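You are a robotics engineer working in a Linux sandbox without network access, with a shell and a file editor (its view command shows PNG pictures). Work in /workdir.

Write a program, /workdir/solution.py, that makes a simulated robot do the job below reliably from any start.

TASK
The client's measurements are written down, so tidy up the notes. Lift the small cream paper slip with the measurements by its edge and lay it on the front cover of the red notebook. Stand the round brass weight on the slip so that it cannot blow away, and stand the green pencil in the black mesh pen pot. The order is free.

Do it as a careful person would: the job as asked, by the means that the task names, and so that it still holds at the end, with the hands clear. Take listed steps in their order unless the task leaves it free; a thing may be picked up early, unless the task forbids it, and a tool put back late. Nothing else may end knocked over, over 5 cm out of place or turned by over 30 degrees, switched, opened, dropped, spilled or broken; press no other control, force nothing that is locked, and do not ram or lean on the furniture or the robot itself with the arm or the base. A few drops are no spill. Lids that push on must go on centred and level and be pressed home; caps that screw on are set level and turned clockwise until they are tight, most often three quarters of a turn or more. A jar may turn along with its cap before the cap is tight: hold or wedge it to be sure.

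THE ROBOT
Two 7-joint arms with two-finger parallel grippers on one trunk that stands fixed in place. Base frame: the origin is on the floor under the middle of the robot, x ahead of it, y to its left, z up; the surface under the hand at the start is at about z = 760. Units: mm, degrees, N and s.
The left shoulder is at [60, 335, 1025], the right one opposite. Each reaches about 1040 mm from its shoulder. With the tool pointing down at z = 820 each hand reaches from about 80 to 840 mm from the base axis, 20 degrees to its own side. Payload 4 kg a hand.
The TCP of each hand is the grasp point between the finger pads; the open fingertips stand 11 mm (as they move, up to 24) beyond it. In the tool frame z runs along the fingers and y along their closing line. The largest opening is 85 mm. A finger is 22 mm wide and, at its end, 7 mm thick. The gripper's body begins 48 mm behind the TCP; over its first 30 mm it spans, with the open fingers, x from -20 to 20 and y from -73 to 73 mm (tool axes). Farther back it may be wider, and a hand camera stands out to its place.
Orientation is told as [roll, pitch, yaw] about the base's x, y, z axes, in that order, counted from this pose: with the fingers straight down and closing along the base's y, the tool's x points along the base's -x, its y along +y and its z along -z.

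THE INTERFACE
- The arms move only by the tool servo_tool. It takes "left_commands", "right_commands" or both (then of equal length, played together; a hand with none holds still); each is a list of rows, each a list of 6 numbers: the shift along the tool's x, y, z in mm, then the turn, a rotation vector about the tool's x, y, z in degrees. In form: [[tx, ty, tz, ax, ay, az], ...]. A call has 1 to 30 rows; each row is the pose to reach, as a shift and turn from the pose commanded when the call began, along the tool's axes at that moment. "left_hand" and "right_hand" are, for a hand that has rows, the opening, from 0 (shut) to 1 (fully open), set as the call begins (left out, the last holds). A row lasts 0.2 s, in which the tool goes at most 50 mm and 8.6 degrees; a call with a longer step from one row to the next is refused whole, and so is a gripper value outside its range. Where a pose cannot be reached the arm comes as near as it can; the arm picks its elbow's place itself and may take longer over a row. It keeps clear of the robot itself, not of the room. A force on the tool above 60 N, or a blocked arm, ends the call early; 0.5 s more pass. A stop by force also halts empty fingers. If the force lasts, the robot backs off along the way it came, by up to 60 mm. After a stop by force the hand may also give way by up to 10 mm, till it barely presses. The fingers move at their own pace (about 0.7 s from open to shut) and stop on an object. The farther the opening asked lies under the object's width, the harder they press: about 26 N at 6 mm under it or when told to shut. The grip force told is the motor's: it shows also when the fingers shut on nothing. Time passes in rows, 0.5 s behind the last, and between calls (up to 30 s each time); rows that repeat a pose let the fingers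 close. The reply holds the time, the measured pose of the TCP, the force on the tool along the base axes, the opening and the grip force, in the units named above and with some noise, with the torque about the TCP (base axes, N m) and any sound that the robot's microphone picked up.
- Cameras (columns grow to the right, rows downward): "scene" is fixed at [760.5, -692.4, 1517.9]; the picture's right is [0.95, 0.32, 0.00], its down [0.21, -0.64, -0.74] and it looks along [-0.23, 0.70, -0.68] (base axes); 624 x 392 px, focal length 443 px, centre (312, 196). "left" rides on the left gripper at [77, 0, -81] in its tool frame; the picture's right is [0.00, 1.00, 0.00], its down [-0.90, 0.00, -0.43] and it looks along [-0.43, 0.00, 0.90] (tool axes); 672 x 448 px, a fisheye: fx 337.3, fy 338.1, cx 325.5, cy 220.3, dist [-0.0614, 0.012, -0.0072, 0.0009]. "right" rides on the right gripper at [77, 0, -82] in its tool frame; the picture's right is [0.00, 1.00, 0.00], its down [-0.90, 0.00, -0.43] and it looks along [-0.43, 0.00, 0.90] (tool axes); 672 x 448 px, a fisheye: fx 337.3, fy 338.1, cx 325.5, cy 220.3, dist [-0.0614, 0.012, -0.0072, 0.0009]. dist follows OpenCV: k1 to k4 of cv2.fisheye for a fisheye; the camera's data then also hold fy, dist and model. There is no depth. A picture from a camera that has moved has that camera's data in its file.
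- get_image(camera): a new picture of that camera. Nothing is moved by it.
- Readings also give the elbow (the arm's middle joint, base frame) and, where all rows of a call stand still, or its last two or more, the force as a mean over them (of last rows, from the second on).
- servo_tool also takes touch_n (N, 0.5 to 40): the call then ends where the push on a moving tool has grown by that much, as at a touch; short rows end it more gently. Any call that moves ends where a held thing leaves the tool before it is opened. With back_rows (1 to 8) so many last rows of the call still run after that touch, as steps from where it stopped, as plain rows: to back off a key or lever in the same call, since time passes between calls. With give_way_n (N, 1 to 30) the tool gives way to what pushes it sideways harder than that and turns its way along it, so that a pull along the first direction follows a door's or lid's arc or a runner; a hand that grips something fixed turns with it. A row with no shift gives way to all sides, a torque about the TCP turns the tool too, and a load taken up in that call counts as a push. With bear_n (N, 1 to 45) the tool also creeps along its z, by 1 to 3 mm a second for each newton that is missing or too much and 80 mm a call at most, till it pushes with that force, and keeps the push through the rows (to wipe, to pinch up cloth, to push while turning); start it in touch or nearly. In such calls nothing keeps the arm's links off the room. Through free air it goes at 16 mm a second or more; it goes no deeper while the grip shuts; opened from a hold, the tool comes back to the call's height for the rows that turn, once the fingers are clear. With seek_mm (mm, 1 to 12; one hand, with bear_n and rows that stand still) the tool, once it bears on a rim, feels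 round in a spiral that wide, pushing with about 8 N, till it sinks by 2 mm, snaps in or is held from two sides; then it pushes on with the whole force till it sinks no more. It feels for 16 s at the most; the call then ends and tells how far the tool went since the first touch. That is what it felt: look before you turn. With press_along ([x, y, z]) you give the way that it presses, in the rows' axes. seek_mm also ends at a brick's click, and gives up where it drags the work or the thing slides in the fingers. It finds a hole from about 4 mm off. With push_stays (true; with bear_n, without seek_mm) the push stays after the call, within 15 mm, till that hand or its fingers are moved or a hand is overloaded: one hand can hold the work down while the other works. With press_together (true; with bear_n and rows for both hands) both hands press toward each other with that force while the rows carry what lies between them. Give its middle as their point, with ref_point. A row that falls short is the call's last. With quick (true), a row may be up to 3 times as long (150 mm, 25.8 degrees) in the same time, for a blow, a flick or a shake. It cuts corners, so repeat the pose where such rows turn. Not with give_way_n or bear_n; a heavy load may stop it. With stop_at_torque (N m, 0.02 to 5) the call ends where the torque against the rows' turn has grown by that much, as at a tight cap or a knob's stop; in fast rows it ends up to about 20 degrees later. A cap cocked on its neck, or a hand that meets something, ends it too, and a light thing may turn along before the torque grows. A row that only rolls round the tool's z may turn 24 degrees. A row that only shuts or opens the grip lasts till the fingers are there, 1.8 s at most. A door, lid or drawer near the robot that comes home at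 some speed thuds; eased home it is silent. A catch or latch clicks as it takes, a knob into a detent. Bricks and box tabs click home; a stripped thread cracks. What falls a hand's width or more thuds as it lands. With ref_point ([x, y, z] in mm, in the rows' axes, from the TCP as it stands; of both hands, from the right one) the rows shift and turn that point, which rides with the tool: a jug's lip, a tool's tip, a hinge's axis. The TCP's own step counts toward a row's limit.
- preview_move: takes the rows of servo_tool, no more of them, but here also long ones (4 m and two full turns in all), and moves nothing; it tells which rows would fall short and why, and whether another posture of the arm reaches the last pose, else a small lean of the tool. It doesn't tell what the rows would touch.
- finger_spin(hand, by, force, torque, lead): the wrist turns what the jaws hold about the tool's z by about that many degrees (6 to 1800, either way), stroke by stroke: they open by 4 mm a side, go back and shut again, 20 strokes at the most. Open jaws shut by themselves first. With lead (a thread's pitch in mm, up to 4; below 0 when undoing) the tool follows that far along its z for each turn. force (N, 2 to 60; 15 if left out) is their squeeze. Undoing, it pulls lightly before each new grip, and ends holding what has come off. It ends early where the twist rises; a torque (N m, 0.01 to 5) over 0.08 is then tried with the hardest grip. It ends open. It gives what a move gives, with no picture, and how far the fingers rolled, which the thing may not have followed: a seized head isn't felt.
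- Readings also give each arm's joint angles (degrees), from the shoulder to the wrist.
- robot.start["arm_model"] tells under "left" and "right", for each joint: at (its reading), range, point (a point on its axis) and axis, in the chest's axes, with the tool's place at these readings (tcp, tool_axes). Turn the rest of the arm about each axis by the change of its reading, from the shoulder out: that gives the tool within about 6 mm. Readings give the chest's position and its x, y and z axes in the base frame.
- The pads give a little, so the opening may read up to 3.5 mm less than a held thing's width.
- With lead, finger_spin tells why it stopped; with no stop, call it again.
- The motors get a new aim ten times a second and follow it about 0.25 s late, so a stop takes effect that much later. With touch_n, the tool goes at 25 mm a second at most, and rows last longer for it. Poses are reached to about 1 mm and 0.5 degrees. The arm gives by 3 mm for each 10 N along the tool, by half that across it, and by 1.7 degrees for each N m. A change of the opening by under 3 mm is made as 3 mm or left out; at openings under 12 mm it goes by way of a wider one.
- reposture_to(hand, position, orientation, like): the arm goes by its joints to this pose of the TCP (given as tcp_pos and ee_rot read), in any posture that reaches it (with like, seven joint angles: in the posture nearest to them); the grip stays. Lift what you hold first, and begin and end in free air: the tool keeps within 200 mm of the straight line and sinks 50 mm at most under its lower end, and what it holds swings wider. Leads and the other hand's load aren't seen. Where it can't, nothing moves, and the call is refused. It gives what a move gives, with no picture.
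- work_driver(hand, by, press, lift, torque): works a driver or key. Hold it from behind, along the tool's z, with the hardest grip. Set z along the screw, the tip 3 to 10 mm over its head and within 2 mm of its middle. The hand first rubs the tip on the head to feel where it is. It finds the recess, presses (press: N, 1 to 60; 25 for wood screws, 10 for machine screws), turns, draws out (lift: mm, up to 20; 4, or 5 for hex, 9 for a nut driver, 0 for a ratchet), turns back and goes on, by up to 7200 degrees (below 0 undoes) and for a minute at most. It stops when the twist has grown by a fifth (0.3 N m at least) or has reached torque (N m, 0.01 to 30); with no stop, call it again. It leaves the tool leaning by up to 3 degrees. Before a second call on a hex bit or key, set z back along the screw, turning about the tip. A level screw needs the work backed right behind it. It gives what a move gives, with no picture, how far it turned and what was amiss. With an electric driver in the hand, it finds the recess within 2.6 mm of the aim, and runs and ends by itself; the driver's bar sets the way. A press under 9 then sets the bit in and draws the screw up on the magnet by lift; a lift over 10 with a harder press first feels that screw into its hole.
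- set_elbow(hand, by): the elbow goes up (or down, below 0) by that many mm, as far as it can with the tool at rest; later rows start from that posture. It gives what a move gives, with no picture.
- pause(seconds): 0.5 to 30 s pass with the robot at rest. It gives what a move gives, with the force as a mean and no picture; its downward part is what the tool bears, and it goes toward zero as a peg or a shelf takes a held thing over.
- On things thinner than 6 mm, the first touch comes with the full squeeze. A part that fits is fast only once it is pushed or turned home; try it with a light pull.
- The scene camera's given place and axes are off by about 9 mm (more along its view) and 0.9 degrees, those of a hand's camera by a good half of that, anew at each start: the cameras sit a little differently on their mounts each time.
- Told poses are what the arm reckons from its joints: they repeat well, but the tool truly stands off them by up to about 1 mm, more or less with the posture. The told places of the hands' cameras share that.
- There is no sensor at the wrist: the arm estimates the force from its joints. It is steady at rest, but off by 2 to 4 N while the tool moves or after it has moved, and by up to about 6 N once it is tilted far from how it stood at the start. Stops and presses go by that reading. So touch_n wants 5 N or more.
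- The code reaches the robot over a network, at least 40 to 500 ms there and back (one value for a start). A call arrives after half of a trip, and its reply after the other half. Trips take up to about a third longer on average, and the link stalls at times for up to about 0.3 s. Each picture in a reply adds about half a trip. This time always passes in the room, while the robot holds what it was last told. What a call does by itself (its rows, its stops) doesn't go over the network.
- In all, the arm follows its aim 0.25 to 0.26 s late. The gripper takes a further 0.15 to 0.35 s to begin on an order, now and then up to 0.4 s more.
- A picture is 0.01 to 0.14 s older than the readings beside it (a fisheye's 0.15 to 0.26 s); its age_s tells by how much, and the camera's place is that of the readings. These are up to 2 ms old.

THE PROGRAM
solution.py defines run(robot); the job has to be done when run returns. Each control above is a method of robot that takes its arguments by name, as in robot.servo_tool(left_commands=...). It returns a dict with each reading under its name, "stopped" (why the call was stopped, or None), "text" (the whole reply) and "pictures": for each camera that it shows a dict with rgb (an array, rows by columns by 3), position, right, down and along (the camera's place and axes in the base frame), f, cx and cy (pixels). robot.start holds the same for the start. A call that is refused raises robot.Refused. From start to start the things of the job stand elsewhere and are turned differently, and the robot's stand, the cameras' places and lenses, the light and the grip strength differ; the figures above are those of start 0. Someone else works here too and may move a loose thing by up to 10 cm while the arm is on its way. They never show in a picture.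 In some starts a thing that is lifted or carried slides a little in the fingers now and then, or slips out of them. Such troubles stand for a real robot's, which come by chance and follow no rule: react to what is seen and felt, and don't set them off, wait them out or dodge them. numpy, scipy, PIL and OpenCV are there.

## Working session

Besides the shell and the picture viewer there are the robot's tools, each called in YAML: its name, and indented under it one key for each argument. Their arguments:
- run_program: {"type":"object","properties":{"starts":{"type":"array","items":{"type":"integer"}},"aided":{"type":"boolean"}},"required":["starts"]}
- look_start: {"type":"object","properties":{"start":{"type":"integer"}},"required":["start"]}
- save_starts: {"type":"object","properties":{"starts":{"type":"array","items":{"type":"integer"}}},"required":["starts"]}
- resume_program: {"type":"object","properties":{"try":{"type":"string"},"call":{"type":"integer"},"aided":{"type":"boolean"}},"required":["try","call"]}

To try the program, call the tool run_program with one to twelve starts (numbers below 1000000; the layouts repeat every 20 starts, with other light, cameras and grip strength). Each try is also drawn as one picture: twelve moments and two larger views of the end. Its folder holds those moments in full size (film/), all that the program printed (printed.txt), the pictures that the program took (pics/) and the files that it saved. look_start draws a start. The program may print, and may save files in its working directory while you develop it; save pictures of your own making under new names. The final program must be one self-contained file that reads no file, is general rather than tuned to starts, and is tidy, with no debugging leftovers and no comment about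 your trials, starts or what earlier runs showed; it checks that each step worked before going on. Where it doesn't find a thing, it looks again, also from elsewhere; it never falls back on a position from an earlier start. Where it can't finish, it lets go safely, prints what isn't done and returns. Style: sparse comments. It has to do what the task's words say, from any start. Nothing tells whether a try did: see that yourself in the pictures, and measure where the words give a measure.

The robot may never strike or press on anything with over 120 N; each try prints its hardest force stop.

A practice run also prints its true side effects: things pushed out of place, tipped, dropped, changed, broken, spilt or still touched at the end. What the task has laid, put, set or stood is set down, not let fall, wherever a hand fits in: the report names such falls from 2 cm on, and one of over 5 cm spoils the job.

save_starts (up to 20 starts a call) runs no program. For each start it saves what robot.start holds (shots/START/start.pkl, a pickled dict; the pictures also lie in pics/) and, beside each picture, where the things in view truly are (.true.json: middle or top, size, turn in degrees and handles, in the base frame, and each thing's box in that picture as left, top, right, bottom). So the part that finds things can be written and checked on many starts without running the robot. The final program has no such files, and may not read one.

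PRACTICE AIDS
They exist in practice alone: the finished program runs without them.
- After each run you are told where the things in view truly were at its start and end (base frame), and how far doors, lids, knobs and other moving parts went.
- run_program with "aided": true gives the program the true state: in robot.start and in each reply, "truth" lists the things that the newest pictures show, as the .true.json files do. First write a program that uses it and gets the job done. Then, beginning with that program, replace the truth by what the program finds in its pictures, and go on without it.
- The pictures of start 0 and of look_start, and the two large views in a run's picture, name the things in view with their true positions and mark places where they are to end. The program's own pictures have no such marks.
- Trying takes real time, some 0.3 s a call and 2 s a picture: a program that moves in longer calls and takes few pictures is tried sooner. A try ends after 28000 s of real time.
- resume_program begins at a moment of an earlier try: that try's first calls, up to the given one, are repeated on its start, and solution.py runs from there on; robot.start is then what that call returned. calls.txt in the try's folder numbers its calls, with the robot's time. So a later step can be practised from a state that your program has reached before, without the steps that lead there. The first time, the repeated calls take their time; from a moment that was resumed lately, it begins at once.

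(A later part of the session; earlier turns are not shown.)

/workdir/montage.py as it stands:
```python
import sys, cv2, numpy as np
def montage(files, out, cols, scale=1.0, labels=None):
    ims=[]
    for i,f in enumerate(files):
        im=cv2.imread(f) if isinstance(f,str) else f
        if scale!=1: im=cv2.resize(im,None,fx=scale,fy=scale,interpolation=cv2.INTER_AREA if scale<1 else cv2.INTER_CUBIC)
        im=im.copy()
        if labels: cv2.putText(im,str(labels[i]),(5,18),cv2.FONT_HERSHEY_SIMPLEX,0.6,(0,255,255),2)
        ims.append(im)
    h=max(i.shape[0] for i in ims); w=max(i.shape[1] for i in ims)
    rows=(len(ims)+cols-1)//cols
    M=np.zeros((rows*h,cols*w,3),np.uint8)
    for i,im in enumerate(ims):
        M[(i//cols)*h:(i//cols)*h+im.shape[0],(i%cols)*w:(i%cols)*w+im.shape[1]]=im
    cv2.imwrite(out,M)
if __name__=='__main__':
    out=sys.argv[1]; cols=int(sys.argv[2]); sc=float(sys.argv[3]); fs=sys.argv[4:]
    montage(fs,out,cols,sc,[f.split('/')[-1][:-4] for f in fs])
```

```bash
cd /workdir && cmp solution.py tmp/final_candidate.py && wc -l solution.py && ls runs | tail -15 && ls runs/022_start160 runs/022_start160/film && cat runs/022_start160/printed.txt
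```

```text
1347 solution.py
020_start56
021_start22
021_start57
021_start58
021_start59
022_start160
022_start161
022_start162
022_start163
022_start164
022_start165
022_start166
022_start167
022_start168
022_start169
runs/022_start160:
calls.txt
film
film.png
pics
printed.txt
solution.py

runs/022_start160/film:
00_0s.png
01_24s.png
02_48s.png
03_61s.png
04_82s.png
05_91s.png
06_113s.png
07_139s.png
08_156s.png
09_185s.png
10_200s.png
11_211s.png
trouble: the fingers missed the weight
done
```

run_program:
  starts: [170,171,172,173,174,175,176,177,178,179]

```text
start 170: the program ran to its end; ended at 202 s after 91 calls; force stops 0; side effects: none; picture: runs/023_start170/film.png
truly, at the start (base frame, mm): measurement slip middle [755.0, 86.0, 760.0], its own corners [[690.0, 23.0, 760.0], [793.0, 3.0, 760.0], [821.0, 148.0, 760.0], [718.0, 168.0, 760.0]], 100% lying open; notebook middle [590.0, 82.0, 766.0], turned 152.0 degrees; pattern weight middle [737.0, -212.0, 777.0], turned 116.0 degrees; pencil middle [450.0, -171.0, 763.0], turned -90.0 degrees; pen pot middle [575.0, -287.0, 809.0], turned 156.0 degrees
truly, at the end (base frame, mm): measurement slip middle [589.0, 83.0, 773.0], its own corners [[507.0, 43.0, 773.0], [600.0, -7.0, 773.0], [670.0, 124.0, 773.0], [577.0, 173.0, 773.0]], 100% lying open; notebook middle [590.0, 82.0, 766.0], turned 152.0 degrees; pattern weight middle [589.0, 84.0, 790.0], turned 115.0 degrees; pencil middle [603.0, -300.0, 849.0], turned -33.0 degrees; pen pot middle [575.0, -287.0, 809.0], turned 156.0 degrees
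done

start 171: the program ran to its end; ended at 215 s after 90 calls; force stops 0; side effects: none; picture: runs/023_start171/film.png
truly, at the start (base frame, mm): measurement slip middle [700.0, 190.0, 760.0], its own corners [[635.0, 126.0, 760.0], [739.0, 108.0, 760.0], [765.0, 254.0, 760.0], [661.0, 272.0, 760.0]], 100% lying open; notebook middle [313.0, 203.0, 766.0], turned 173.0 degrees; pattern weight middle [695.0, -89.0, 777.0], turned 101.0 degrees; pencil middle [400.0, -71.0, 763.0], turned -90.0 degrees; pen pot middle [708.0, -205.0, 809.0], turned -122.0 degrees
truly, at the end (base frame, mm): measurement slip middle [311.0, 203.0, 773.0], its own corners [[246.0, 139.0, 773.0], [350.0, 121.0, 773.0], [375.0, 267.0, 773.0], [272.0, 285.0, 773.0]], 100% lying open; notebook middle [313.0, 203.0, 766.0], turned 173.0 degrees; pattern weight middle [311.0, 204.0, 790.0], turned 98.0 degrees; pencil middle [739.0, -210.0, 849.0], turned -18.0 degrees; pen pot middle [708.0, -205.0, 809.0], turned -122.0 degrees
done

start 172: the program ran to its end; ended at 225 s after 104 calls; force stops 0; side effects: none; picture: runs/023_start172/film.png
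truly, at the start (base frame, mm): measurement slip middle [750.0, 140.0, 760.0], its own corners [[685.0, 76.0, 760.0], [789.0, 58.0, 760.0], [815.0, 204.0, 760.0], [711.0, 222.0, 760.0]], 100% lying open; notebook middle [460.0, 110.0, 766.0], turned -57.0 degrees; pattern weight middle [648.0, 113.0, 777.0], turned -117.0 degrees; pencil middle [450.0, -121.0, 763.0], turned -90.0 degrees; pen pot middle [656.0, -245.0, 809.0], turned -179.0 degrees
truly, at the end (base frame, mm): measurement slip middle [460.0, 108.0, 773.0], its own corners [[370.0, 95.0, 773.0], [443.0, 19.0, 773.0], [550.0, 122.0, 773.0], [477.0, 197.0, 773.0]], 100% lying open; notebook middle [460.0, 110.0, 766.0], turned -57.0 degrees; pattern weight middle [461.0, 105.0, 790.0], turned -121.0 degrees; pencil middle [660.0, -275.0, 848.0], turned -67.0 degrees; pen pot middle [656.0, -245.0, 809.0], turned -179.0 degrees
trouble: the weight slipped out of the fingers
done

start 173: the program ran to its end; ended at 230 s after 110 calls; force stops 0; side effects: none; picture: runs/023_start173/film.png
truly, at the start (base frame, mm): measurement slip middle [700.0, 190.0, 760.0], its own corners [[635.0, 126.0, 760.0], [739.0, 108.0, 760.0], [765.0, 254.0, 760.0], [661.0, 272.0, 760.0]], 100% lying open; notebook middle [356.0, 136.0, 766.0], turned -5.0 degrees; pattern weight middle [578.0, 178.0, 777.0], turned 2.0 degrees; pencil middle [400.0, -71.0, 763.0], turned -90.0 degrees; pen pot middle [593.0, -136.0, 809.0], turned 106.0 degrees
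truly, at the end (base frame, mm): measurement slip middle [356.0, 138.0, 773.0], its own corners [[300.0, 68.0, 773.0], [404.0, 61.0, 773.0], [413.0, 209.0, 773.0], [308.0, 215.0, 773.0]], 100% lying open; notebook middle [356.0, 136.0, 766.0], turned -5.0 degrees; pattern weight middle [358.0, 138.0, 790.0], turned 1.0 degrees; pencil middle [623.0, -144.0, 849.0], turned -46.0 degrees; pen pot middle [593.0, -136.0, 809.0], turned 106.0 degrees
trouble: the weight slipped out of the fingers
trouble: the fingers missed the weight
done

start 174: the program ran to its end; ended at 208 s after 90 calls; force stops 0; side effects: none; picture: runs/023_start174/film.png
truly, at the start (base frame, mm): measurement slip middle [700.0, 90.0, 760.0], its own corners [[635.0, 26.0, 760.0], [739.0, 8.0, 760.0], [765.0, 154.0, 760.0], [661.0, 172.0, 760.0]], 100% lying open; notebook middle [294.0, 17.0, 766.0], turned -94.0 degrees; pattern weight middle [653.0, -73.0, 777.0], turned -168.0 degrees; pencil middle [400.0, -171.0, 763.0], turned -90.0 degrees; pen pot middle [602.0, -269.0, 809.0], turned 172.0 degrees
truly, at the end (base frame, mm): measurement slip middle [298.0, 14.0, 773.0], its own corners [[228.0, 72.0, 773.0], [220.0, -32.0, 773.0], [367.0, -44.0, 773.0], [376.0, 60.0, 773.0]], 100% lying open; notebook middle [294.0, 17.0, 766.0], turned -94.0 degrees; pattern weight middle [297.0, 15.0, 790.0], turned -171.0 degrees; pencil middle [633.0, -274.0, 849.0], turned -18.0 degrees; pen pot middle [602.0, -269.0, 809.0], turned 172.0 degrees
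done

start 175: the program ran to its end; ended at 215 s after 102 calls; force stops 0; side effects: none; picture: runs/023_start175/film.png
truly, at the start (base frame, mm): measurement slip middle [700.0, 140.0, 760.0], its own corners [[635.0, 76.0, 760.0], [739.0, 58.0, 760.0], [765.0, 204.0, 760.0], [661.0, 222.0, 760.0]], 100% lying open; notebook middle [336.0, 96.0, 766.0], turned 59.0 degrees; pattern weight middle [755.0, -35.0, 777.0], turned 71.0 degrees; pencil middle [400.0, -121.0, 763.0], turned -90.0 degrees; pen pot middle [761.0, -236.0, 809.0], turned -66.0 degrees
truly, at the end (base frame, mm): measurement slip middle [336.0, 100.0, 773.0], its own corners [[302.0, 184.0, 773.0], [246.0, 95.0, 773.0], [371.0, 16.0, 773.0], [427.0, 105.0, 773.0]], 100% lying open; notebook middle [336.0, 96.0, 766.0], turned 59.0 degrees; pattern weight middle [336.0, 101.0, 790.0], turned 70.0 degrees; pencil middle [792.0, -239.0, 849.0], turned 3.0 degrees; pen pot middle [761.0, -236.0, 809.0], turned -66.0 degrees
done

start 176: the program ran to its end; ended at 234 s after 114 calls; force stops 0; side effects: none; picture: runs/023_start176/film.png
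truly, at the start (base frame, mm): measurement slip middle [700.0, 140.0, 760.0], its own corners [[635.0, 76.0, 760.0], [739.0, 58.0, 760.0], [765.0, 204.0, 760.0], [661.0, 222.0, 760.0]], 100% lying open; notebook middle [307.0, 100.0, 766.0], turned 34.0 degrees; pattern weight middle [581.0, 71.0, 777.0], turned 90.0 degrees; pencil middle [400.0, -121.0, 763.0], turned -90.0 degrees; pen pot middle [634.0, -184.0, 809.0], turned 107.0 degrees
truly, at the end (base frame, mm): measurement slip middle [309.0, 101.0, 773.0], its own corners [[307.0, 10.0, 773.0], [394.0, 69.0, 773.0], [311.0, 192.0, 773.0], [224.0, 133.0, 773.0]], 100% lying open; notebook middle [307.0, 100.0, 766.0], turned 34.0 degrees; pattern weight middle [309.0, 101.0, 790.0], turned 92.0 degrees; pencil middle [648.0, -211.0, 849.0], turned -28.0 degrees; pen pot middle [634.0, -184.0, 809.0], turned 107.0 degrees
trouble: the fingers missed the weight
done

start 177: the program ran to its end; ended at 203 s after 90 calls; force stops 0; side effects: none; picture: runs/023_start177/film.png
truly, at the start (base frame, mm): measurement slip middle [700.0, 140.0, 760.0], its own corners [[635.0, 76.0, 760.0], [739.0, 58.0, 760.0], [765.0, 204.0, 760.0], [661.0, 222.0, 760.0]], 100% lying open; notebook middle [370.0, 204.0, 766.0], turned 90.0 degrees; pattern weight middle [763.0, -83.0, 777.0], turned 132.0 degrees; pencil middle [400.0, -121.0, 763.0], turned -90.0 degrees; pen pot middle [595.0, -201.0, 809.0], turned -18.0 degrees
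truly, at the end (base frame, mm): measurement slip middle [368.0, 206.0, 773.0], its own corners [[288.0, 247.0, 773.0], [303.0, 143.0, 773.0], [449.0, 164.0, 773.0], [434.0, 268.0, 773.0]], 100% lying open; notebook middle [370.0, 204.0, 766.0], turned 90.0 degrees; pattern weight middle [367.0, 206.0, 790.0], turned 131.0 degrees; pencil middle [622.0, -216.0, 849.0], turned -31.0 degrees; pen pot middle [595.0, -201.0, 809.0], turned -18.0 degrees
done

start 178: the program ran to its end; ended at 222 s after 101 calls; force stops 0; side effects: none; picture: runs/023_start178/film.png
truly, at the start (base frame, mm): measurement slip middle [750.0, 140.0, 760.0], its own corners [[685.0, 76.0, 760.0], [789.0, 58.0, 760.0], [815.0, 204.0, 760.0], [711.0, 222.0, 760.0]], 100% lying open; notebook middle [427.0, 69.0, 766.0], turned -99.0 degrees; pattern weight middle [800.0, -97.0, 777.0], turned 129.0 degrees; pencil middle [450.0, -121.0, 763.0], turned -90.0 degrees; pen pot middle [792.0, -243.0, 809.0], turned 92.0 degrees
truly, at the end (base frame, mm): measurement slip middle [426.0, 66.0, 774.0], its own corners [[362.0, 130.0, 773.0], [345.0, 27.0, 773.0], [491.0, 3.0, 779.0], [508.0, 106.0, 773.0]], 100% lying open; notebook middle [427.0, 69.0, 766.0], turned -99.0 degrees; pattern weight middle [428.0, 68.0, 790.0], turned 92.0 degrees; pencil middle [822.0, -246.0, 849.0], turned -1.0 degrees; pen pot middle [792.0, -243.0, 809.0], turned 92.0 degrees
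done

start 179: the program ran to its end; ended at 205 s after 101 calls; force stops 0; side effects: none; picture: runs/023_start179/film.png
truly, at the start (base frame, mm): measurement slip middle [750.0, 190.0, 760.0], its own corners [[685.0, 126.0, 760.0], [789.0, 108.0, 760.0], [815.0, 254.0, 760.0], [711.0, 272.0, 760.0]], 100% lying open; notebook middle [441.0, 167.0, 766.0], turned 103.0 degrees; pattern weight middle [653.0, 205.0, 777.0], turned 5.0 degrees; pencil middle [450.0, -71.0, 763.0], turned -90.0 degrees; pen pot middle [812.0, -168.0, 809.0], turned 150.0 degrees
truly, at the end (base frame, mm): measurement slip middle [440.0, 169.0, 773.0], its own corners [[356.0, 203.0, 773.0], [380.0, 101.0, 773.0], [524.0, 135.0, 773.0], [500.0, 237.0, 773.0]], 100% lying open; notebook middle [441.0, 167.0, 766.0], turned 103.0 degrees; pattern weight middle [439.0, 169.0, 790.0], turned 3.0 degrees; pencil middle [843.0, -166.0, 849.0], turned -3.0 degrees; pen pot middle [812.0, -168.0, 809.0], turned 150.0 degrees
done
```

View /workdir/runs/023_start178/film.png

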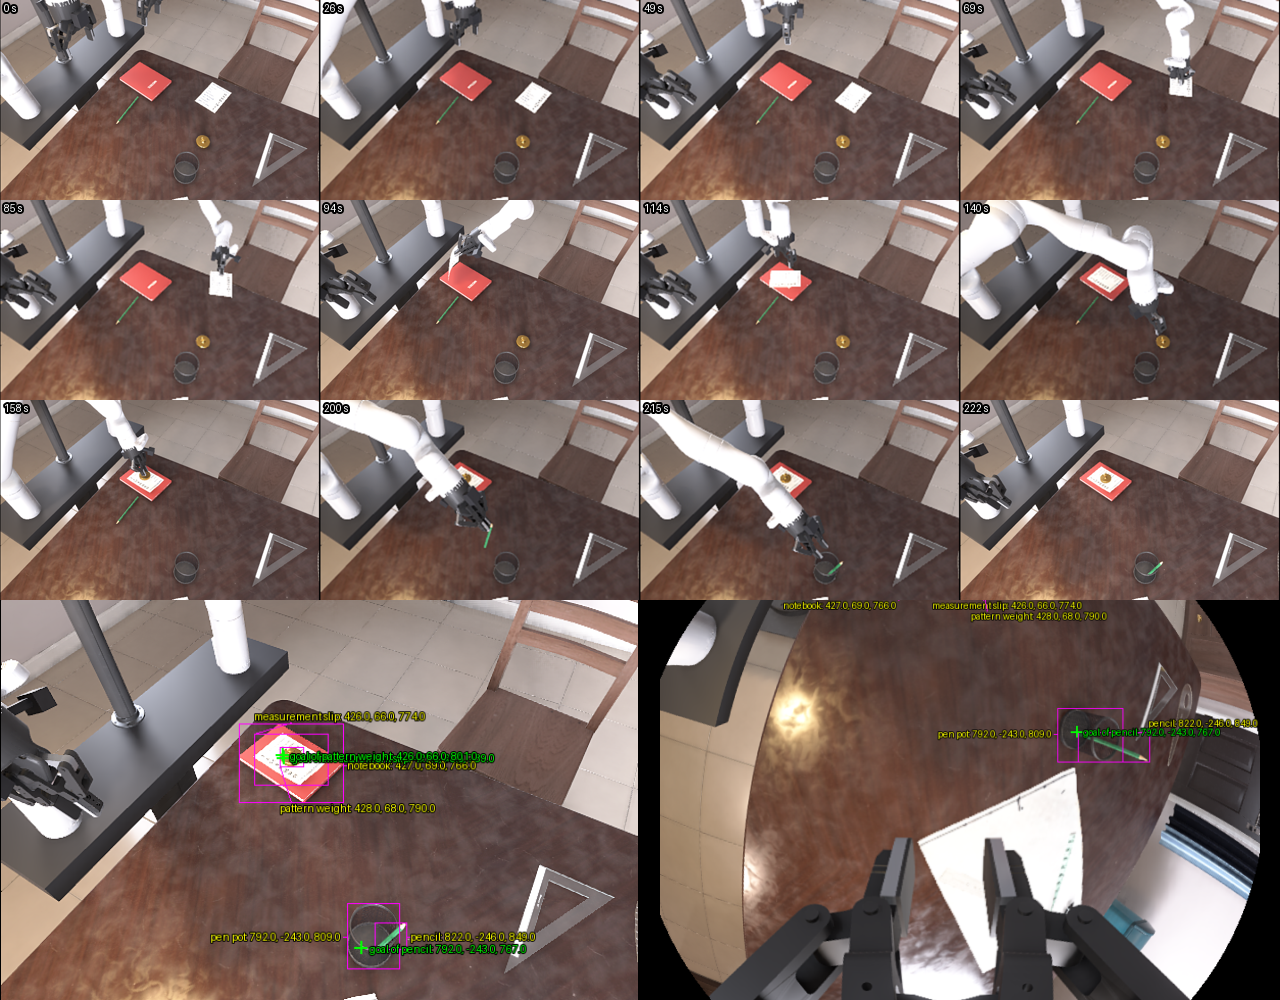

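```bash
cd /workdir && for s in 172 173 176 178; do echo == $s; cat runs/023_start$s/printed.txt; ls runs/023_start$s/pics | grep png | tr '\n' ' '; echo; done; cat runs/023_start173/calls.txt | cut -c1-170
```

```text
== 172
trouble: the weight slipped out of the fingers
done
000_left.png 000_right.png 000_scene.png 006_right.png 010_right.png 016_left.png 020_left.png 024_left.png 030_scene.png 038_left.png 046_scene.png 048_scene.png 058_left.png 062_left.png 072_scene.png 075_left.png 079_left.png 087_scene.png 095_left.png 100_right.png 103_right.png 114_right.png 115_scene.png 117_scene.png 124_left.png 125_right.png 126_scene.png 128_scene.png 
== 173
trouble: the weight slipped out of the fingers
trouble: the fingers missed the weight
done
000_left.png 000_right.png 000_scene.png 006_right.png 010_right.png 016_left.png 020_left.png 024_left.png 030_scene.png 037_left.png 046_scene.png 048_scene.png 058_left.png 061_left.png 071_scene.png 074_left.png 085_left.png 093_scene.png 101_left.png 106_right.png 109_right.png 120_right.png 121_scene.png 123_scene.png 130_left.png 131_right.png 132_scene.png 134_scene.png 
== 176
trouble: the fingers missed the weight
done
000_left.png 000_right.png 000_scene.png 006_right.png 010_right.png 016_left.png 020_left.png 024_left.png 030_scene.png 037_left.png 045_scene.png 048_scene.png 058_left.png 064_scene.png 071_left.png 075_left.png 085_left.png 086_scene.png 089_left.png 097_scene.png 105_left.png 110_right.png 113_right.png 124_right.png 125_scene.png 127_scene.png 134_left.png 135_right.png 136_scene.png 138_scene.png 
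== 178
done
000_left.png 000_right.png 000_scene.png 006_right.png 010_right.png 016_left.png 020_left.png 024_left.png 030_scene.png 038_left.png 046_scene.png 049_scene.png 059_left.png 065_scene.png 072_left.png 077_right.png 086_scene.png 094_right.png 097_right.png 101_right.png 112_right.png 113_scene.png 115_scene.png 122_left.png 123_right.png 124_scene.png 126_scene.png 
1 6.0 s reposture_to
2 15.1 s reposture_to
3 16.3 s pause
4 16.5 s get_image
5 24.3 s reposture_to
6 25.4 s pause
7 25.6 s get_image
8 30.1 s reposture_to
9 39.2 s reposture_to
10 40.4 s pause
11 40.5 s get_image
12 48.9 s reposture_to
13 50.1 s pause
14 50.3 s get_image
15 55.4 s reposture_to
16 56.5 s pause
17 56.7 s get_image
18 60.0 s reposture_to
19 62.6 s servo_tool
20 64.2 s servo_tool
21 66.3 s servo_tool
22 66.5 s get_image
23 71.1 s servo_tool
24 72.2 s servo_tool
25 73.4 s servo_tool
26 75.2 s servo_tool
27 77.0 s servo_tool
28 77.2 s get_image
29 81.6 s reposture_to
30 83.4 s servo_tool
31 86.3 s servo_tool
32 87.7 s servo_tool
33 91.4 s servo_tool
34 91.6 s get_image
35 96.2 s servo_tool
36 96.4 s get_image
37 100.5 s servo_tool
38 102.8 s servo_tool
39 104.5 s servo_tool
40 106.7 s servo_tool
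41 108.0 s servo_tool
42 111.3 s reposture_to
43 113.2 s servo_tool
44 113.3 s get_image
45 115.8 s reposture_to
46 117.0 s pause
47 117.1 s get_image
48 119.5 s servo_tool
49 121.0 s servo_tool
50 122.8 s servo_tool
51 124.3 s servo_tool
52 126.0 s servo_tool
53 127.5 s servo_tool
54 129.4 s servo_tool
55 129.6 s get_image
56 131.5 s servo_tool
57 133.4 s servo_tool
58 133.6 s get_image
59 136.1 s servo_tool
60 137.5 s servo_tool
61 139.4 s servo_tool
62 141.1 s servo_tool
63 142.5 s servo_tool
64 144.8 s servo_tool
65 146.1 s servo_tool
66 147.6 s servo_tool
67 147.8 s get_image
68 150.6 s servo_tool
69 152.0 s servo_tool
70 153.9 s servo_tool
71 155.8 s servo_tool
72 157.4 s servo_tool
73 160.5 s servo_tool
74 160.6 s get_image
75 162.0 s servo_tool
76 164.4 s servo_tool
77 165.9 s servo_tool
78 167.9 s servo_tool
79 170.3 s reposture_to
80 171.8 s servo_tool
81 172.0 s get_image
82 177.8 s reposture_to
83 181.1 s reposture_to
84 182.2 s pause
85 182.4 s get_image
86 185.6 s reposture_to
87 186.8 s pause
88 187.0 s get_image
89 191.9 s reposture_to
90 193.6 s servo_tool
91 195.6 s servo_tool
92 196.5 s servo_tool
93 197.9 s servo_tool
94 201.4 s servo_tool
95 206.9 s servo_tool
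96 208.0 s pause
97 208.2 s get_image
98 208.4 s get_image
99 210.7 s servo_tool
100 210.9 s get_image
101 216.0 s servo_tool
102 218.9 s servo_tool
103 220.3 s servo_tool
104 222.2 s servo_tool
105 223.5 s servo_tool
106 223.6 s get_image
107 223.9 s get_image
108 224.2 s get_image
109 229.2 s reposture_to
110 229.3 s get_image
```

```bash
cd /workdir && R=runs/023_start && python3 montage.py tmp/chk1.png 3 0.75 ${R}178/pics/072_left.png ${R}178/pics/094_right.png ${R}178/pics/128_scene.png ${R}176/pics/071_left.png ${R}176/pics/075_left.png ${R}176/pics/085_left.png ${R}173/pics/061_left.png ${R}173/pics/074_left.png ${R}173/pics/085_left.png 2>&1 | tail -2; ls ${R}178/pics/*scene.png | tail -1
python3 montage.py tmp/chk1.png 3 0.75 ${R}178/pics/072_left.png ${R}178/pics/094_right.png ${R}178/pics/126_scene.png ${R}176/pics/071_left.png ${R}176/pics/075_left.png ${R}176/pics/085_left.png ${R}173/pics/061_left.png ${R}173/pics/074_left.png ${R}173/pics/085_left.png
python3 montage.py tmp/chk2.png 5 0.55 $(for s in 022_start16{0..9} 023_start17{0..9}; do ls runs/$s/film/*.png | tail -1; done)
```

```text
cv2.error: OpenCV(4.12.0) /io/opencv/modules/imgproc/src/resize.cpp:4208: error: (-215:Assertion failed) !ssize.empty() in function 'resize'

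runs/023_start178/pics/126_scene.png
```

```bash
cd /workdir && cat src/d_job.py
```

```text
# ---------------------------------------------------------------- planning and looking

class Bench:
    """The two hands over the desk: chooses their ways, takes the looks and recovers from trouble."""

    def __init__(self, robot):
        self.robot, self.desk = robot, Desk()
        self.hands = self.left, self.right = Hand(robot, "left"), Hand(robot, "right")

    def other(self, hand):
        return self.right if hand is self.left else self.left

    def nearest_hands(self, *places):
        return sorted(self.hands, key=lambda hand: max(norm(xy - hand.chain.shoulder[:2]) for xy in places))

    def clearance(self, hand, joints, balls, ignore=()):
        """The least distance of each posture from the table, the things, the uprights and the other arm."""
        desk, other, count = self.desk, self.other(hand), len(balls)
        middles, radii = hand.chain.balls(joints, balls)
        xy, z = middles[..., :2], middles[..., 2]
        beside = np.maximum(desk.edge.local(xy)[..., 1], 0) if desk.edge else 0
        gaps = [(np.hypot(beside, np.maximum(z - TABLE_Z, 0)) - radii - 30)[:, count:]]
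        gaps += [desk.distance(name, xy, z) - radii for name in desk.things if name not in ("slip", *ignore)]
        for upright in (np.zeros(2), self.left.chain.shoulder[:2], self.right.chain.shoulder[:2]):
            gaps.append((norm(xy - upright) - radii - 60)[:, :count])
        theirs, their_radii = other.chain.balls(other.joints[None], hand_balls(FULL_OPENING))
        gaps.append((norm(middles[:, :, None] - theirs[0]) - their_radii).min(2) - radii - 25)
        return np.min([gap.min(1) for gap in gaps], 0)

    def approach(self, hand, poses):
        """Three postures for each pose, their costs, and the room on the free move to them."""
        chain = hand.chain
        seeds = [np.tile(hand.joints, (len(poses), 1)), chain.seeds(poses, -5), chain.seeds(poses, -35)]
        postures, reached = chain.solve(np.tile(poses, (3, 1)), np.vstack(seeds), 35, afresh=True)
        cost = np.where(reached, 0.08 * np.abs(postures - hand.joints).max(1), np.inf)
        cost += 0.3 * np.maximum(np.abs(postures[:, 2] + 15) - 25, 0) + 30 * (postures[:, 5] < 0)
        rooms = []
        for part in np.linspace(0, 0.9, 10):
            joints = hand.joints + part * (postures - hand.joints)
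            height = chain.forward(joints)[0][:, 2] - TABLE_Z - 40
            rooms.append(np.minimum(self.clearance(hand, joints, hand_balls(FULL_OPENING)), height))
        return postures, cost, np.min(rooms, 0) + np.maximum(10 - rooms[0], 0)

    def feasible(self, hand, plans, opening=FULL_OPENING, ignore=(), load=(), onward=False):
        """The plans that can be done, with the costs of reach and room added.

        They begin with a free move to their first pose, or go onward from the present posture.
        """
        count, keys = len(plans), np.array([plan.keys for plan in plans]).swapaxes(0, 1)
        if onward:
            first, cost, room = np.tile(hand.joints, (count, 1)), np.zeros(count), np.inf
            path = between([np.tile(hand.pose, (count, 1)), *keys], 40, 12)
        else:
            first, cost, room = self.approach(hand, keys[0])
            path = between(np.tile([keys[0], *keys], (1, 3, 1)), 40, 12)
        balls, joints, strain = np.vstack([hand_balls(opening), *load]), first, 0
        for poses in path:
            joints, reached = hand.chain.solve(poses, joints, 4)
            strain = np.maximum(strain, np.where(reached, hand.chain.strain(joints), np.inf))
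            room = np.minimum(room, self.clearance(hand, joints, balls, ignore))
        cost += strain + np.where(room < 2, np.inf, 1.5 * np.maximum(25 - room, 0))
        best = np.arange(count) + count * cost.reshape(-1, count).argmin(0)
        return [Plan(plan.cost + cost[i], plan.keys, plan.note, first[i])
                for plan, i in zip(plans, best) if cost[i] < np.inf]

    def choose(self, hand, plans, **how):
        """The cheapest plan that can be done, or None."""
        plans, found = sorted(plans, key=lambda plan: plan.cost), []
        for start in range(0, len(plans), 48):
            if any(plan.cost < plans[start].cost + 10 for plan in found):
                break
            found += self.feasible(hand, plans[start:start + 48], **how)
        return min(found, key=lambda plan: plan.cost, default=None)

    def begin(self, hand, plans, purpose, **how):
        """Takes the hand to the first pose of the best plan, if need be by way of its resting place."""
        self.park(self.other(hand))
        plan = self.choose(hand, plans, **how)
        if plan is None:
            self.park(hand)
            plan = self.choose(hand, plans, **how)
        if plan is None:
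            raise Trouble(f"the {hand.name} hand has no way to {purpose}")
        hand.travel(plan)
        return plan

    def park(self, hand):
        if hand.parked:
            return
        side = hand.side
        plans = [Plan(0, [pose((430, side * 390), 1110, -side * 35, 20, side * spin)]) for spin in (0, 40, 100)]
        plan = self.choose(hand, plans)
        if plan is None:
            hand.move(raised(hand.pose, max(40, TABLE_Z + 240 - hand.pose[2])))
            plan = self.choose(hand, plans)
        if plan is None:
            raise Trouble(f"the {hand.name} hand has no way to its resting place")
        hand.travel(plan)
        hand.parked = True

    def picture(self, camera):
        opening = {"left": self.left.width, "right": self.right.width}.get(camera)
        return self.desk.view(camera, self.robot.get_image(camera=camera)["pictures"][camera], opening)

    def look(self, hand, point, distance, leans=(0, 12, 24, 36), swings=(0, -35, 35), spins=range(0, 360, 45)):
        radial = bearing(point - hand.chain.shoulder)
        plans = [Plan(0.6 * (lean - leans[0]) + 0.05 * abs(swing - swings[0]),
                      [holding(CAMERA + distance * SIGHT, point, radial + swing, lean, spin)])
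                 for lean, swing, spin in product(leans, swings, spins)]
        self.begin(hand, plans, "look there")
        if hand.width < FULL_OPENING - 5:
            hand.set_opening(FULL_OPENING)
        else:
            self.robot.pause(seconds=0.5)
        return self.picture(hand.name)

    def search(self, name, glance=True):
        """Looks for a thing over the whole desk: from where the cameras are, then from one place after another."""
        for camera in ("scene", "right", "left") if glance else ():
            if name in self.desk.notice(self.picture(camera), sought=[name]):
                return
        places = [(640, 130), (380, 130), (380, -200), (660, -200), (800, -50)]
        if name in self.desk.last_places:
            last = self.desk.last_places[name]
            places = [last, *sorted(places, key=lambda xy: norm(xy - last))]
        for xy in places:
            view = self.look(self.nearest_hands(xy)[0], lift(xy, TABLE_Z), 430)
            if name in self.desk.notice(view, sought=[name]):
                return
        raise Trouble(f"the {name} is nowhere to be seen")

    def spot(self, name):
        if name not in self.desk.things:
            self.search(name)
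        return self.desk.things[name]

    def locate(self, hand, name, distance=0, **how):
        """Takes a close look at a thing, from other sides if the first shows it badly."""
        desk, kind = self.desk, KINDS[name]
        sides = [{"leans": (22, 32, 12), "swings": (way * 70, way * 40, way * 100)} for way in (1, -1)]
        for attempt, side in enumerate([how, *sides, {}]):
            guess = self.spot(name).xy
            view = self.look(hand, lift(guess, desk.base(name, guess) + kind.level),
                             max(distance, kind.distance), **side)
            seen = desk.notice(view, close=name)
            if name not in seen:
                self.search(name, glance=attempt == 0)
            elif desk.things[name].score > 0.85 or norm(desk.things[name].xy - guess) < 30:
                return view, seen
        raise Trouble(f"the {name} can't be made out")

    def hand_for(self, names, plans_of, **how):
        """The nearer hand that has a plan, after it has had a close look at the things."""
        for hand in self.nearest_hands(*[self.spot(name).xy for name in names]):
            for name in names:
                self.locate(hand, name)
            if self.choose(hand, plans_of(hand), **how):
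                return hand
        raise Trouble(f"neither hand can carry the {names[-1]}")

    def moved(self, *names):
        """Whether a fresh picture shows one of the things away from where it was."""
        before = {name: spot for name, spot in self.desk.things.items() if name in names}
        self.desk.notice(self.picture("scene"))
        return not all(alike(name, spot, self.desk.things[name], 10) for name, spot in before.items())

    def survey(self):
        for camera in Desk.CAMERAS:
            view = self.desk.view(camera, self.robot.start["pictures"][camera], FULL_OPENING)
            self.desk.notice(view, sought=KINDS, tolerance=60)
        for name in KINDS:
            self.spot(name)

    def calibrate(self, hand):
        """Two looks at the notebook, with the hand turned half round between them, show how its camera sits."""
        for spin in (215, 45):
            self.locate(hand, "notebook", swings=(0,), spins=hand.side * (spin + np.array([-15, 0, 15])))

    def let_go(self):
        """Puts back whatever is still held, opens the fingers and lifts the hands."""
        for hand in self.hands:
            if hand.load:
                name = hand.load
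                hand.put_back()
                self.desk.forget(name, hand.tip[:2])
            hand.withdraw()

    def attempt(self, action, *args):
        """Does something; after a trouble it frees the hands and returns None."""
        try:
            return action(*args)
        except (Trouble, self.robot.Refused) as trouble:
            print(f"trouble: {trouble}")
        try:
            self.let_go()
        except (Trouble, self.robot.Refused) as trouble:
            print(f"trouble while letting go: {trouble}")
        return None

    def keep_at(self, step, tries):
        """Repeats a step, which either finds its part of the job done or acts once."""
        return any(self.attempt(step, self) for _ in range(tries))


# ---------------------------------------------------------------- the slip

PRESS_N = 6.0
OVERHANG, BITE = 45.0, 24.0  # how much of the slip lies past the table's edge, and between the fingers
SLIP_HANG = 118.0  # how far it hangs below the fingertips
SLIP_OPENING = 36.0


def find_edge(bench, view, xy):
    for x in (xy[0], 520, 680):
        edge = find_table_edge(view, np.array([x, xy[1]]))
        if edge.score > 0.65:
            return edge
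        view = bench.look(bench.left, lift([x - 60, max(xy[1], 100) + 30], TABLE_Z), 440)
    raise Trouble("the table's edge can't be made out")


def draw_slip(bench, courses, press):
    """Presses on a point of the slip and draws it along the best of the courses (cost, places)."""
    hand, slip = bench.left, bench.desk.things["slip"]
    xy = slip.world(press)
    radial = bearing(xy - hand.chain.shoulder[:2])
    plans = []
    for (cost, places), lean, spin in product(courses, (0, 14, 26), (0, 90, 180, 270)):
        corner, lean_cost = (4, 0.3) if spin % 180 else (FINGER_HALF, 1.2)
        z = bench.desk.base("slip", xy) + corner * np.sin(np.radians(lean))
        heading = radial - (slip.angle + places[-1].angle) / 2
        keys = [pose(place.world(press), z, heading + place.angle, lean, spin) for place in (slip, *places)]
        plans.append(Plan(cost + lean_cost * lean, [raised(keys[0], 100), *keys, raised(keys[-1], 100)], places[-1]))
    plan = bench.begin(hand, plans, "press on the slip", opening=0, ignore=["notebook"])
    _, down, *course, clear = plan.keys
    hand.set_opening(0.0)
    hand.move(raised(down, 14), step=20)
    hand.touch_down(down)
    felt = hand.pose[2] - down[2]
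    if bench.moved("notebook", "weight", "pot", "pencil"):
        raise Trouble("something was moved while the hand was on its way")
    bench.desk.expect("slip", plan.note)
    hand.move(*(raised(key, felt) for key in course), step=7, turn=3.5, bear_n=PRESS_N)
    hand.move(raised(hand.pose, 15), step=8)
    hand.move(clear)


def edge_grip_keys(rim, heading, lean):
    """From above to between the fingers, for a slip whose free edge has its middle at rim."""
    inside = pose(rim + BITE * unit(heading), TABLE_Z + 0.5, heading, lean, -90)
    before = pose(rim - 28 * unit(heading), TABLE_Z - 2, heading, lean, -90)
    return [raised(before, 130), before, inside]


def edge_grip_plans(slip, edge):
    """Ways to take the slip where it hangs over the table's edge; the note is its skew in the fingers."""
    plans = []
    for inward in (slip.angle, slip.angle + 180):
        rim = slip.xy - SLIP[0] * unit(inward)
        if abs(wrap(inward - edge.angle + 90)) < 42 and edge.local(rim)[1] > OVERHANG - 9:
            plans += [Plan(abs(skew) + 84 - lean, edge_grip_keys(rim, wrap(inward + skew), lean), -skew)
                      for skew, lean in product((0, 8, -8, 15, 22), (84, 78))]
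    return plans


def courses_to_edge(bench):
    """Courses (cost, places) round the other things that leave a short side over the edge, within reach."""
    desk, slip, edge = bench.desk, bench.desk.things["slip"], bench.desk.edge
    goals = []
    for along, slant in product(np.arange(-300, 201, 25), (10, 20, 30)):
        rim, inward = edge.world([along, OVERHANG]), edge.angle - 90 + slant
        end = Spot(rim + SLIP[0] * unit(inward), slip.angle + wrap(inward - slip.angle, 180))
        if rim[0] > 440:
            goals.append(Plan(0.2 * abs(slant - 20), edge_grip_keys(rim, inward, 84), end))
    detours = [xy for xy in slip.xy + lattice(*[np.arange(-150, 151, 50.0)] * 2).reshape(-1, 2)
               if edge.local(xy)[1] < -50 and xy[0] > 330]
    courses = []
    for goal in bench.feasible(bench.left, goals, opening=SLIP_OPENING):
        end, turn = goal.note, goal.note.angle - slip.angle
        for via, part in product([(slip.xy + end.xy) / 2, *detours], (0.5, 0, 1)):
            cost = goal.cost + 0.1 * (norm(via - slip.xy) + norm(end.xy - via) + abs(turn)) + 2 * abs(part - 0.5)
            courses.append((cost, [slip, Spot(via, slip.angle + part * turn), end]))
    border, free = outline(SLIP, 9)[0], []
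    for cost, course in sorted(courses, key=itemgetter(0)):
        if len(free) == 4 and cost > free[-1][0]:
            break
        swept = np.array([spot.world(border) for spot in (slip, *sweep(course, 8))])
        gaps = np.array([desk.gap(name, swept).min(1) for name in desk.things if name != "slip"])
        if np.all(gaps.min(1) > np.minimum(4, gaps[:, 0] - 0.5)):
            cost += np.maximum(15 - gaps, 0).mean(1).sum()
            free = sorted([*free, (cost, sweep(course, 3))], key=itemgetter(0))[:4]
    return free


def slide_to_edge(bench):
    desk, slip = bench.desk, bench.desk.things["slip"]
    courses = courses_to_edge(bench)
    if courses:
        inner = [np.sign(unit(places[-1].angle) @ unit(desk.edge.angle - 90)) for _, places in courses]
        draw_slip(bench, [c for c, side in zip(courses, inner) if side == inner[0]], [14 * inner[0], 0])
    elif desk.gap("slip", bench.spot("weight").xy) < 150:
        put_weight_aside(bench)
    else:
        raise Trouble(f"the slip at {slip.xy.round()} has no free way to the table's edge")


def lay_plans(hand, book, skew):
    """Ways to bring the hanging slip over the cover and lay it down, far end first."""
    cover, plans = TABLE_Z + COVER_H, []
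    for heading, lean in product(np.arange(-250, -39, 6.0), (50, 43)):
        way, askew = unit(heading), abs(wrap(heading + skew - book.angle, 180))
        tip = book.xy - SLIP[0] * unit(heading + skew) + BITE * way
        trailing = pose(tip + 85 * way, cover + SLIP_HANG, heading, lean, -90)
        down = pose(tip, cover + 8 * np.sin(np.radians(lean)), heading, lean, -90)
        over, away = raised(trailing, 37), shifted(down, -38 * way, 12)
        cost = 0.6 * askew + 12 * (askew > 11) + 0.04 * abs(heading + 110) + 50 - lean
        for gone, turned in ((0.5, 0.5), (0.9, 0.4), (0.3, 0.6)):
            via = hand.pose + (over - hand.pose) * np.repeat([gone, turned], 3)
            keys = [via, over, trailing, raised(down, 14), down, away, raised(away, 90)]
            plans.append(Plan(cost + abs(gone - 0.5), keys, Spot(book.xy, heading + skew)))
    return plans


def carry_slip(bench, plans):
    hand, desk = bench.left, bench.desk
    plan = bench.begin(hand, plans, "take the slip", opening=SLIP_OPENING)
    _, before, inside = plan.keys
    hand.move(before, opening=SLIP_OPENING, step=25)
    if hand.move(inside, step=5, touch_n=8):
        raise Trouble("the fingers met something at the table's edge")
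    hand.take("slip")
    desk.forget("slip", inside[:2])
    rise = ((3, 25, inside[4]), (22, 75, 70), (55, 120, 58), (85, SLIP_HANG + 50, 50))
    hand.move(*(pose(inside[:2] + ahead * unit(inside[3]), TABLE_Z + up, inside[3], lean, -90)
                for ahead, up, lean in rise), step=14, turn=4)
    if "notebook" not in desk.notice(bench.picture("scene")):
        desk.notice(bench.picture("right"))
    for _ in range(3):
        lay = bench.choose(hand, lay_plans(hand, desk.things["notebook"], plan.note),
                           opening=14, ignore=["notebook"], onward=True)
        if lay is None:
            raise Trouble("the slip can't be brought over the notebook")
        via, over, trailing, near, down, away, clear = lay.keys
        hand.move(via, over, step=22, turn=5)
        if not bench.moved("notebook"):
            break
    hand.move(trailing, near, step=11)
    hand.touch_down(down)
    hand.load = None
    desk.expect("slip", lay.note)
    hand.move(*[raised(hand.pose, 7)] * 5, opening=13)
    hand.move(away, step=5)
    hand.move(clear)


def slip_on_cover(desk, margin):
    return desk.gap("notebook", desk.things["slip"].world(outline(SLIP, 50)[0])).max() < -margin


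def lay_slip(bench):
    desk, hand = bench.desk, bench.left
    bench.spot("notebook")
    by_book = desk.gap("notebook", bench.spot("slip").xy) < 40
    view, seen = bench.locate(hand, "slip", KINDS["notebook"].distance * by_book)
    if by_book and "notebook" not in seen:
        bench.locate(hand, "notebook")
    weight, slip, book = bench.spot("weight"), desk.things["slip"], desk.things["notebook"]
    weighted = desk.gap("slip", weight.xy) < 20
    if slip_on_cover(desk, 0 if weighted else 7):
        return True
    points = lattice(np.arange(-56, 57, 4.0), np.arange(-36, 37, 4.0)).reshape(-1, 2)
    backed = points[desk.gap("notebook", slip.world(points)) < -21]
    if weighted or desk.gap("notebook", weight.xy) < 15:
        put_weight_aside(bench)
    elif len(backed):
        straight = Spot(book.xy, slip.angle + wrap(book.angle - slip.angle, 180))
        draw_slip(bench, [(0, sweep([slip, straight], 6))], backed[np.argmin(norm(backed))])
    else:
        desk.edge = desk.edge or find_edge(bench, view, slip.xy)
        plans = edge_grip_plans(slip, desk.edge)
        if bench.choose(hand, plans, opening=SLIP_OPENING):
            carry_slip(bench, plans)
        else:
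            slide_to_edge(bench)
    return False


# ---------------------------------------------------------------- the weight

KNOB_Z, FINGERTIP_Z = 28.0, 16.0  # above what the weight stands on
CARRY_HEIGHT = 36.0
PROPPED = 7.0  # how much higher the knob is when the weight leans on the notebook's edge
WEIGHT_OPENING = 55.0


def weight_plans(hand, desk, goal):
    """Ways to take the weight by its knob and carry it low, round the pot, to the goal."""
    start = desk.things["weight"].xy
    radial, aside = bearing(start - hand.chain.shoulder[:2]), unit(bearing(goal - start) + 90)
    start_z, end_z, carry_z = desk.base("weight", start), desk.base("weight", goal), TABLE_Z + CARRY_HEIGHT
    if start_z == TABLE_Z and desk.gap("notebook", start) < WEIGHT_R - 3:
        start_z += PROPPED
    grips = [*product([0], range(-180, 180, 30), [0]), *product((10, 20, 28), (0, -30, 30), (0, 180))]
    plans = []
    for (lean, swing, spin), turn, detour in product(grips, (0, -35, 35, -70, 70), (0, -70, 70, -140, 140)):
        tip_z = FINGERTIP_Z + 9 * np.sin(np.radians(lean))
        knob = np.array([0, 0, (tip_z - KNOB_Z) / np.cos(np.radians(lean))])
        stations = ((start, start_z + 85, 0), (start, start_z, 0), (start, carry_z, 0),
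                    ((start + goal) / 2 + detour * aside, carry_z, turn / 2),
                    (goal, carry_z, turn), (goal, end_z, turn), (goal, end_z + 90, turn))
        keys = [holding(knob, lift(xy, z + KNOB_Z), radial + swing + turned, lean, spin) for xy, z, turned in stations]
        plans.append(Plan(0.6 * lean + 0.05 * abs(turn) + 0.1 * abs(detour), keys))
    return plans


def carry_weight(bench, goal, onto=None):
    """Stands the weight at a place, which follows the thing that it goes onto."""
    desk = bench.desk
    how = {"opening": WEIGHT_OPENING, "ignore": ["weight", "notebook", "pencil"], "load": [(0, 0, 5, WEIGHT_R)]}
    hand = bench.hand_for(["weight"], lambda hand: weight_plans(hand, desk, goal), **how)
    plan = bench.begin(hand, weight_plans(hand, desk, goal), "carry the weight", **how)
    _, grip, up, via, over, down, clear = plan.keys
    hand.move(raised(grip, 28), opening=WEIGHT_OPENING, step=15)
    desk.expect("weight", desk.things["weight"])
    if hand.move(grip, step=5, touch_n=7):
        if hand.pose[2] > grip[2] + 12:
            raise Trouble("the fingers met something above the weight")
        hand.move(raised(hand.pose, 1.5))
    hand.take("weight")
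    desk.forget("weight", grip[:2])
    hand.move(up, step=8)
    hand.move(via, over, step=20, turn=5)
    if onto and bench.moved(onto):
        shift, goal = desk.things[onto].xy - goal, desk.things[onto].xy
        over, down, clear = (shifted(key, shift, 0) for key in (over, down, clear))
    hand.move(over, raised(down, 18), step=12)
    hand.touch_down(down, early=15, beyond=16)
    hand.load = None
    desk.expect("weight", Spot(goal))
    hand.set_opening(45)
    hand.move(raised(hand.pose, 30), clear, step=15)


def put_weight_aside(bench):
    desk = bench.desk
    places = lattice(np.arange(420, 760, 20.0), np.arange(-200, 100, 20.0)).reshape(-1, 2)
    room = np.min([desk.gap(name, places) for name in desk.things if name != "weight"], 0)
    carry_weight(bench, places[np.argmax(np.minimum(room, 160) - 0.1 * norm(places - desk.things["weight"].xy))])


def weigh_down(bench):
    desk, distance = bench.desk, KINDS["notebook"].distance
    bench.spot("slip")
    if desk.gap("slip", bench.spot("weight").xy) < 40:
        hand = bench.right if bench.left.parked and not bench.right.parked else bench.left
        if "slip" not in bench.locate(hand, "weight", distance)[1]:
            bench.locate(hand, "slip", distance)
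        if not slip_on_cover(desk, 0):
            lay_slip(bench)
            return False
        if desk.gap("slip", desk.things["weight"].xy) < -WEIGHT_R - 5:
            return True
    carry_weight(bench, desk.things["slip"].xy, onto="slip")
    return False


# ---------------------------------------------------------------- the pencil

PENCIL_GRIP = 128.0  # from its foot, the end that it will stand on
GRIP_SLANT, PENCIL_LEAN = 42.0, 7.0
PENCIL_PIVOT = np.array([-3.0, 0.0, 3.3])  # where it passes the fingertips, in the tool's axes
PENCIL_LINE = np.insert(unit(GRIP_SLANT), 1, 0)  # from there toward its foot
PENCIL_OPENING = 30.0


def pot_keys(pot, foot, heading):
    """Short of the pot, over it, near and on its floor, and drawn back; the pencil ends leaning on the rim."""
    way, lean = unit(heading), 90 - PENCIL_LEAN - bearing(foot[::2])
    keys = [holding(PENCIL_PIVOT + foot, lift(pot.xy + ahead * way, TABLE_Z + up), heading, lean, 0)
            for ahead, up in ((-85, POT_H + 35), (0, POT_H + 28), (13, 22), (18, 4))]
    return [*keys, shifted(keys[-1], -50 * way, 25), shifted(keys[-1], -90 * way, 90)]


def pencil_plans(desk, scene_xy):
    """The fingers take the pencil slanting, so that they slant the other way once it hangs upright.

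    The note is the length of bare wood at the foot; the blunt end goes down wherever there is room for that.
    """
    pencil, pot = desk.things["pencil"], desk.things["pot"]
    z = desk.base("pencil", pencil.xy) + FINGER_HALF * np.sin(np.radians(GRIP_SLANT))
    plans = []
    for point_down, turn in product((0, 1), range(-180, 181, 15)):
        start = wrap(pencil.angle + 180 * point_down)
        grip = pose(pencil.xy + (PENCIL_GRIP - PENCIL_LEN / 2) * unit(start), z, start, -GRIP_SLANT, 0)
        up, keys = raised(grip, POT_H + 35), pot_keys(pot, PENCIL_GRIP * PENCIL_LINE, start + turn)
        via = up + (keys[0] - up) * [0.4, 0.4, 0.8, 0.5, 0.4, 0]
        end_on = abs(wrap(start + turn - bearing(pot.xy - scene_xy) - 90, 180))
        plans.append(Plan(0.03 * abs(turn) + 0.2 * end_on + 80 * point_down, [raised(grip, 85), grip, up, via, *keys],
                          (PENCIL_LEN - PENCIL_PAINT) * point_down))
    return plans


def aim_at_pot(bench, hand, heading, bare):
    """Looks at the hanging pencil and the pot until the hand stands short of it; returns the way in and out."""
    desk = bench.desk
    for _ in range(4):
        bench.robot.pause(seconds=0.5)
        own, scene = bench.picture(hand.name), bench.picture("scene")
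        if "pot" not in desk.notice(own, close="pot") + desk.notice(scene):
            desk.notice(scene, sought=["pot"])
        pivot = hand.tip + hand.axes @ PENCIL_PIVOT
        foot = find_held_pencil([own, scene], pivot, hand.axes, (PENCIL_GRIP - bare) * PENCIL_LINE)
        foot = foot * (1 + bare / norm(foot))
        if norm(foot) < POT_H + 12 or abs(bearing(foot[::2]) - GRIP_SLANT) > 25:
            raise Trouble("the pencil sits badly in the fingers")
        short, *keys = pot_keys(desk.things["pot"], foot, heading)
        if norm(short[:3] - hand.tip) < 25 and abs(short[4] - hand.pose[4]) < 8:
            return keys
        hand.move(raised(short, max(0, hand.pose[2] - short[2])), short, step=15, turn=4)
    raise Trouble("the pencil can't be lined up with the pot")


def carry_pencil(bench):
    desk, how = bench.desk, {"opening": PENCIL_OPENING, "ignore": ["pencil"]}
    scene_xy = np.array(bench.robot.start["pictures"]["scene"]["position"][:2])
    hand = bench.hand_for(["pot", "pencil"], lambda hand: pencil_plans(desk, scene_xy), **how)
    plan = bench.begin(hand, pencil_plans(desk, scene_xy), "carry the pencil", **how)
    _, grip, up, via, short = plan.keys[:5]
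    hand.move(raised(grip, 14), opening=PENCIL_OPENING, step=15)
    desk.expect("pencil", desk.things["pencil"])
    hand.touch_down(raised(grip, -0.8))
    hand.move(raised(hand.pose, 1.0))
    hand.take("pencil")
    desk.forget("pencil", grip[:2])
    hand.move(up, step=10)
    hand.move(via, short, step=20, turn=5)
    over, near, down, back, clear = aim_at_pot(bench, hand, short[3], plan.note)
    hand.move(over, step=15, turn=4)
    if bench.moved("pot"):
        raise Trouble("the pot has moved")
    desk.pot_filled = True
    if hand.move(near, step=5, touch_n=7) and hand.pose[2] > down[2] + 35:
        raise Trouble("the pencil met something on its way into the pot")
    hand.touch_down(down, early=20, beyond=16)
    hand.load = None
    hand.set_opening(PENCIL_OPENING)
    hand.move(back, step=10)
    hand.move(clear)


def pencil_in_pot(bench):
    """Whether two views agree that the pencil stands in the pot."""
    views = [bench.picture(camera) for camera in Desk.CAMERAS]
    bench.desk.notice(views[-1])
    votes = sum(shows_pencil_in(view, bench.spot("pot")) for view in views)
    hand = bench.nearest_hands(bench.spot("pot").xy)[0]
    for way in (1, -1):
        if votes < 2:
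            view, _ = bench.locate(hand, "pot", 330, leans=(25, 35), swings=(way * 50, way * 30))
            votes += shows_pencil_in(view, bench.spot("pot"))
    return votes >= 2


def stand_pencil(bench):
    desk = bench.desk
    if "pencil" not in desk.things:
        desk.pot_filled = True
        if pencil_in_pot(bench):
            return True
    desk.pot_filled = False
    carry_pencil(bench)
    return False


# ---------------------------------------------------------------- the job

def run(robot):
    bench = Bench(robot)
    bench.attempt(bench.survey)
    for hand in (bench.right, bench.left):
        bench.attempt(bench.calibrate, hand)
    for _ in range(2):
        laid = bench.keep_at(lay_slip, 14)
        weighted = laid and bench.keep_at(weigh_down, 16)
        stood = bench.keep_at(stand_pencil, 10)
        for hand in bench.hands:
            bench.attempt(bench.park, hand)
        if weighted and stood and not bench.moved("notebook", "slip", "weight"):
            break
    faults = [fault for fault, done in (("the slip isn't on the notebook", laid),
                                        ("the weight isn't on the slip", weighted),
                                        ("the pencil isn't in the pot", stood)) if not done]
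    print("not done: " + "; ".join(faults) if faults else "done")
```

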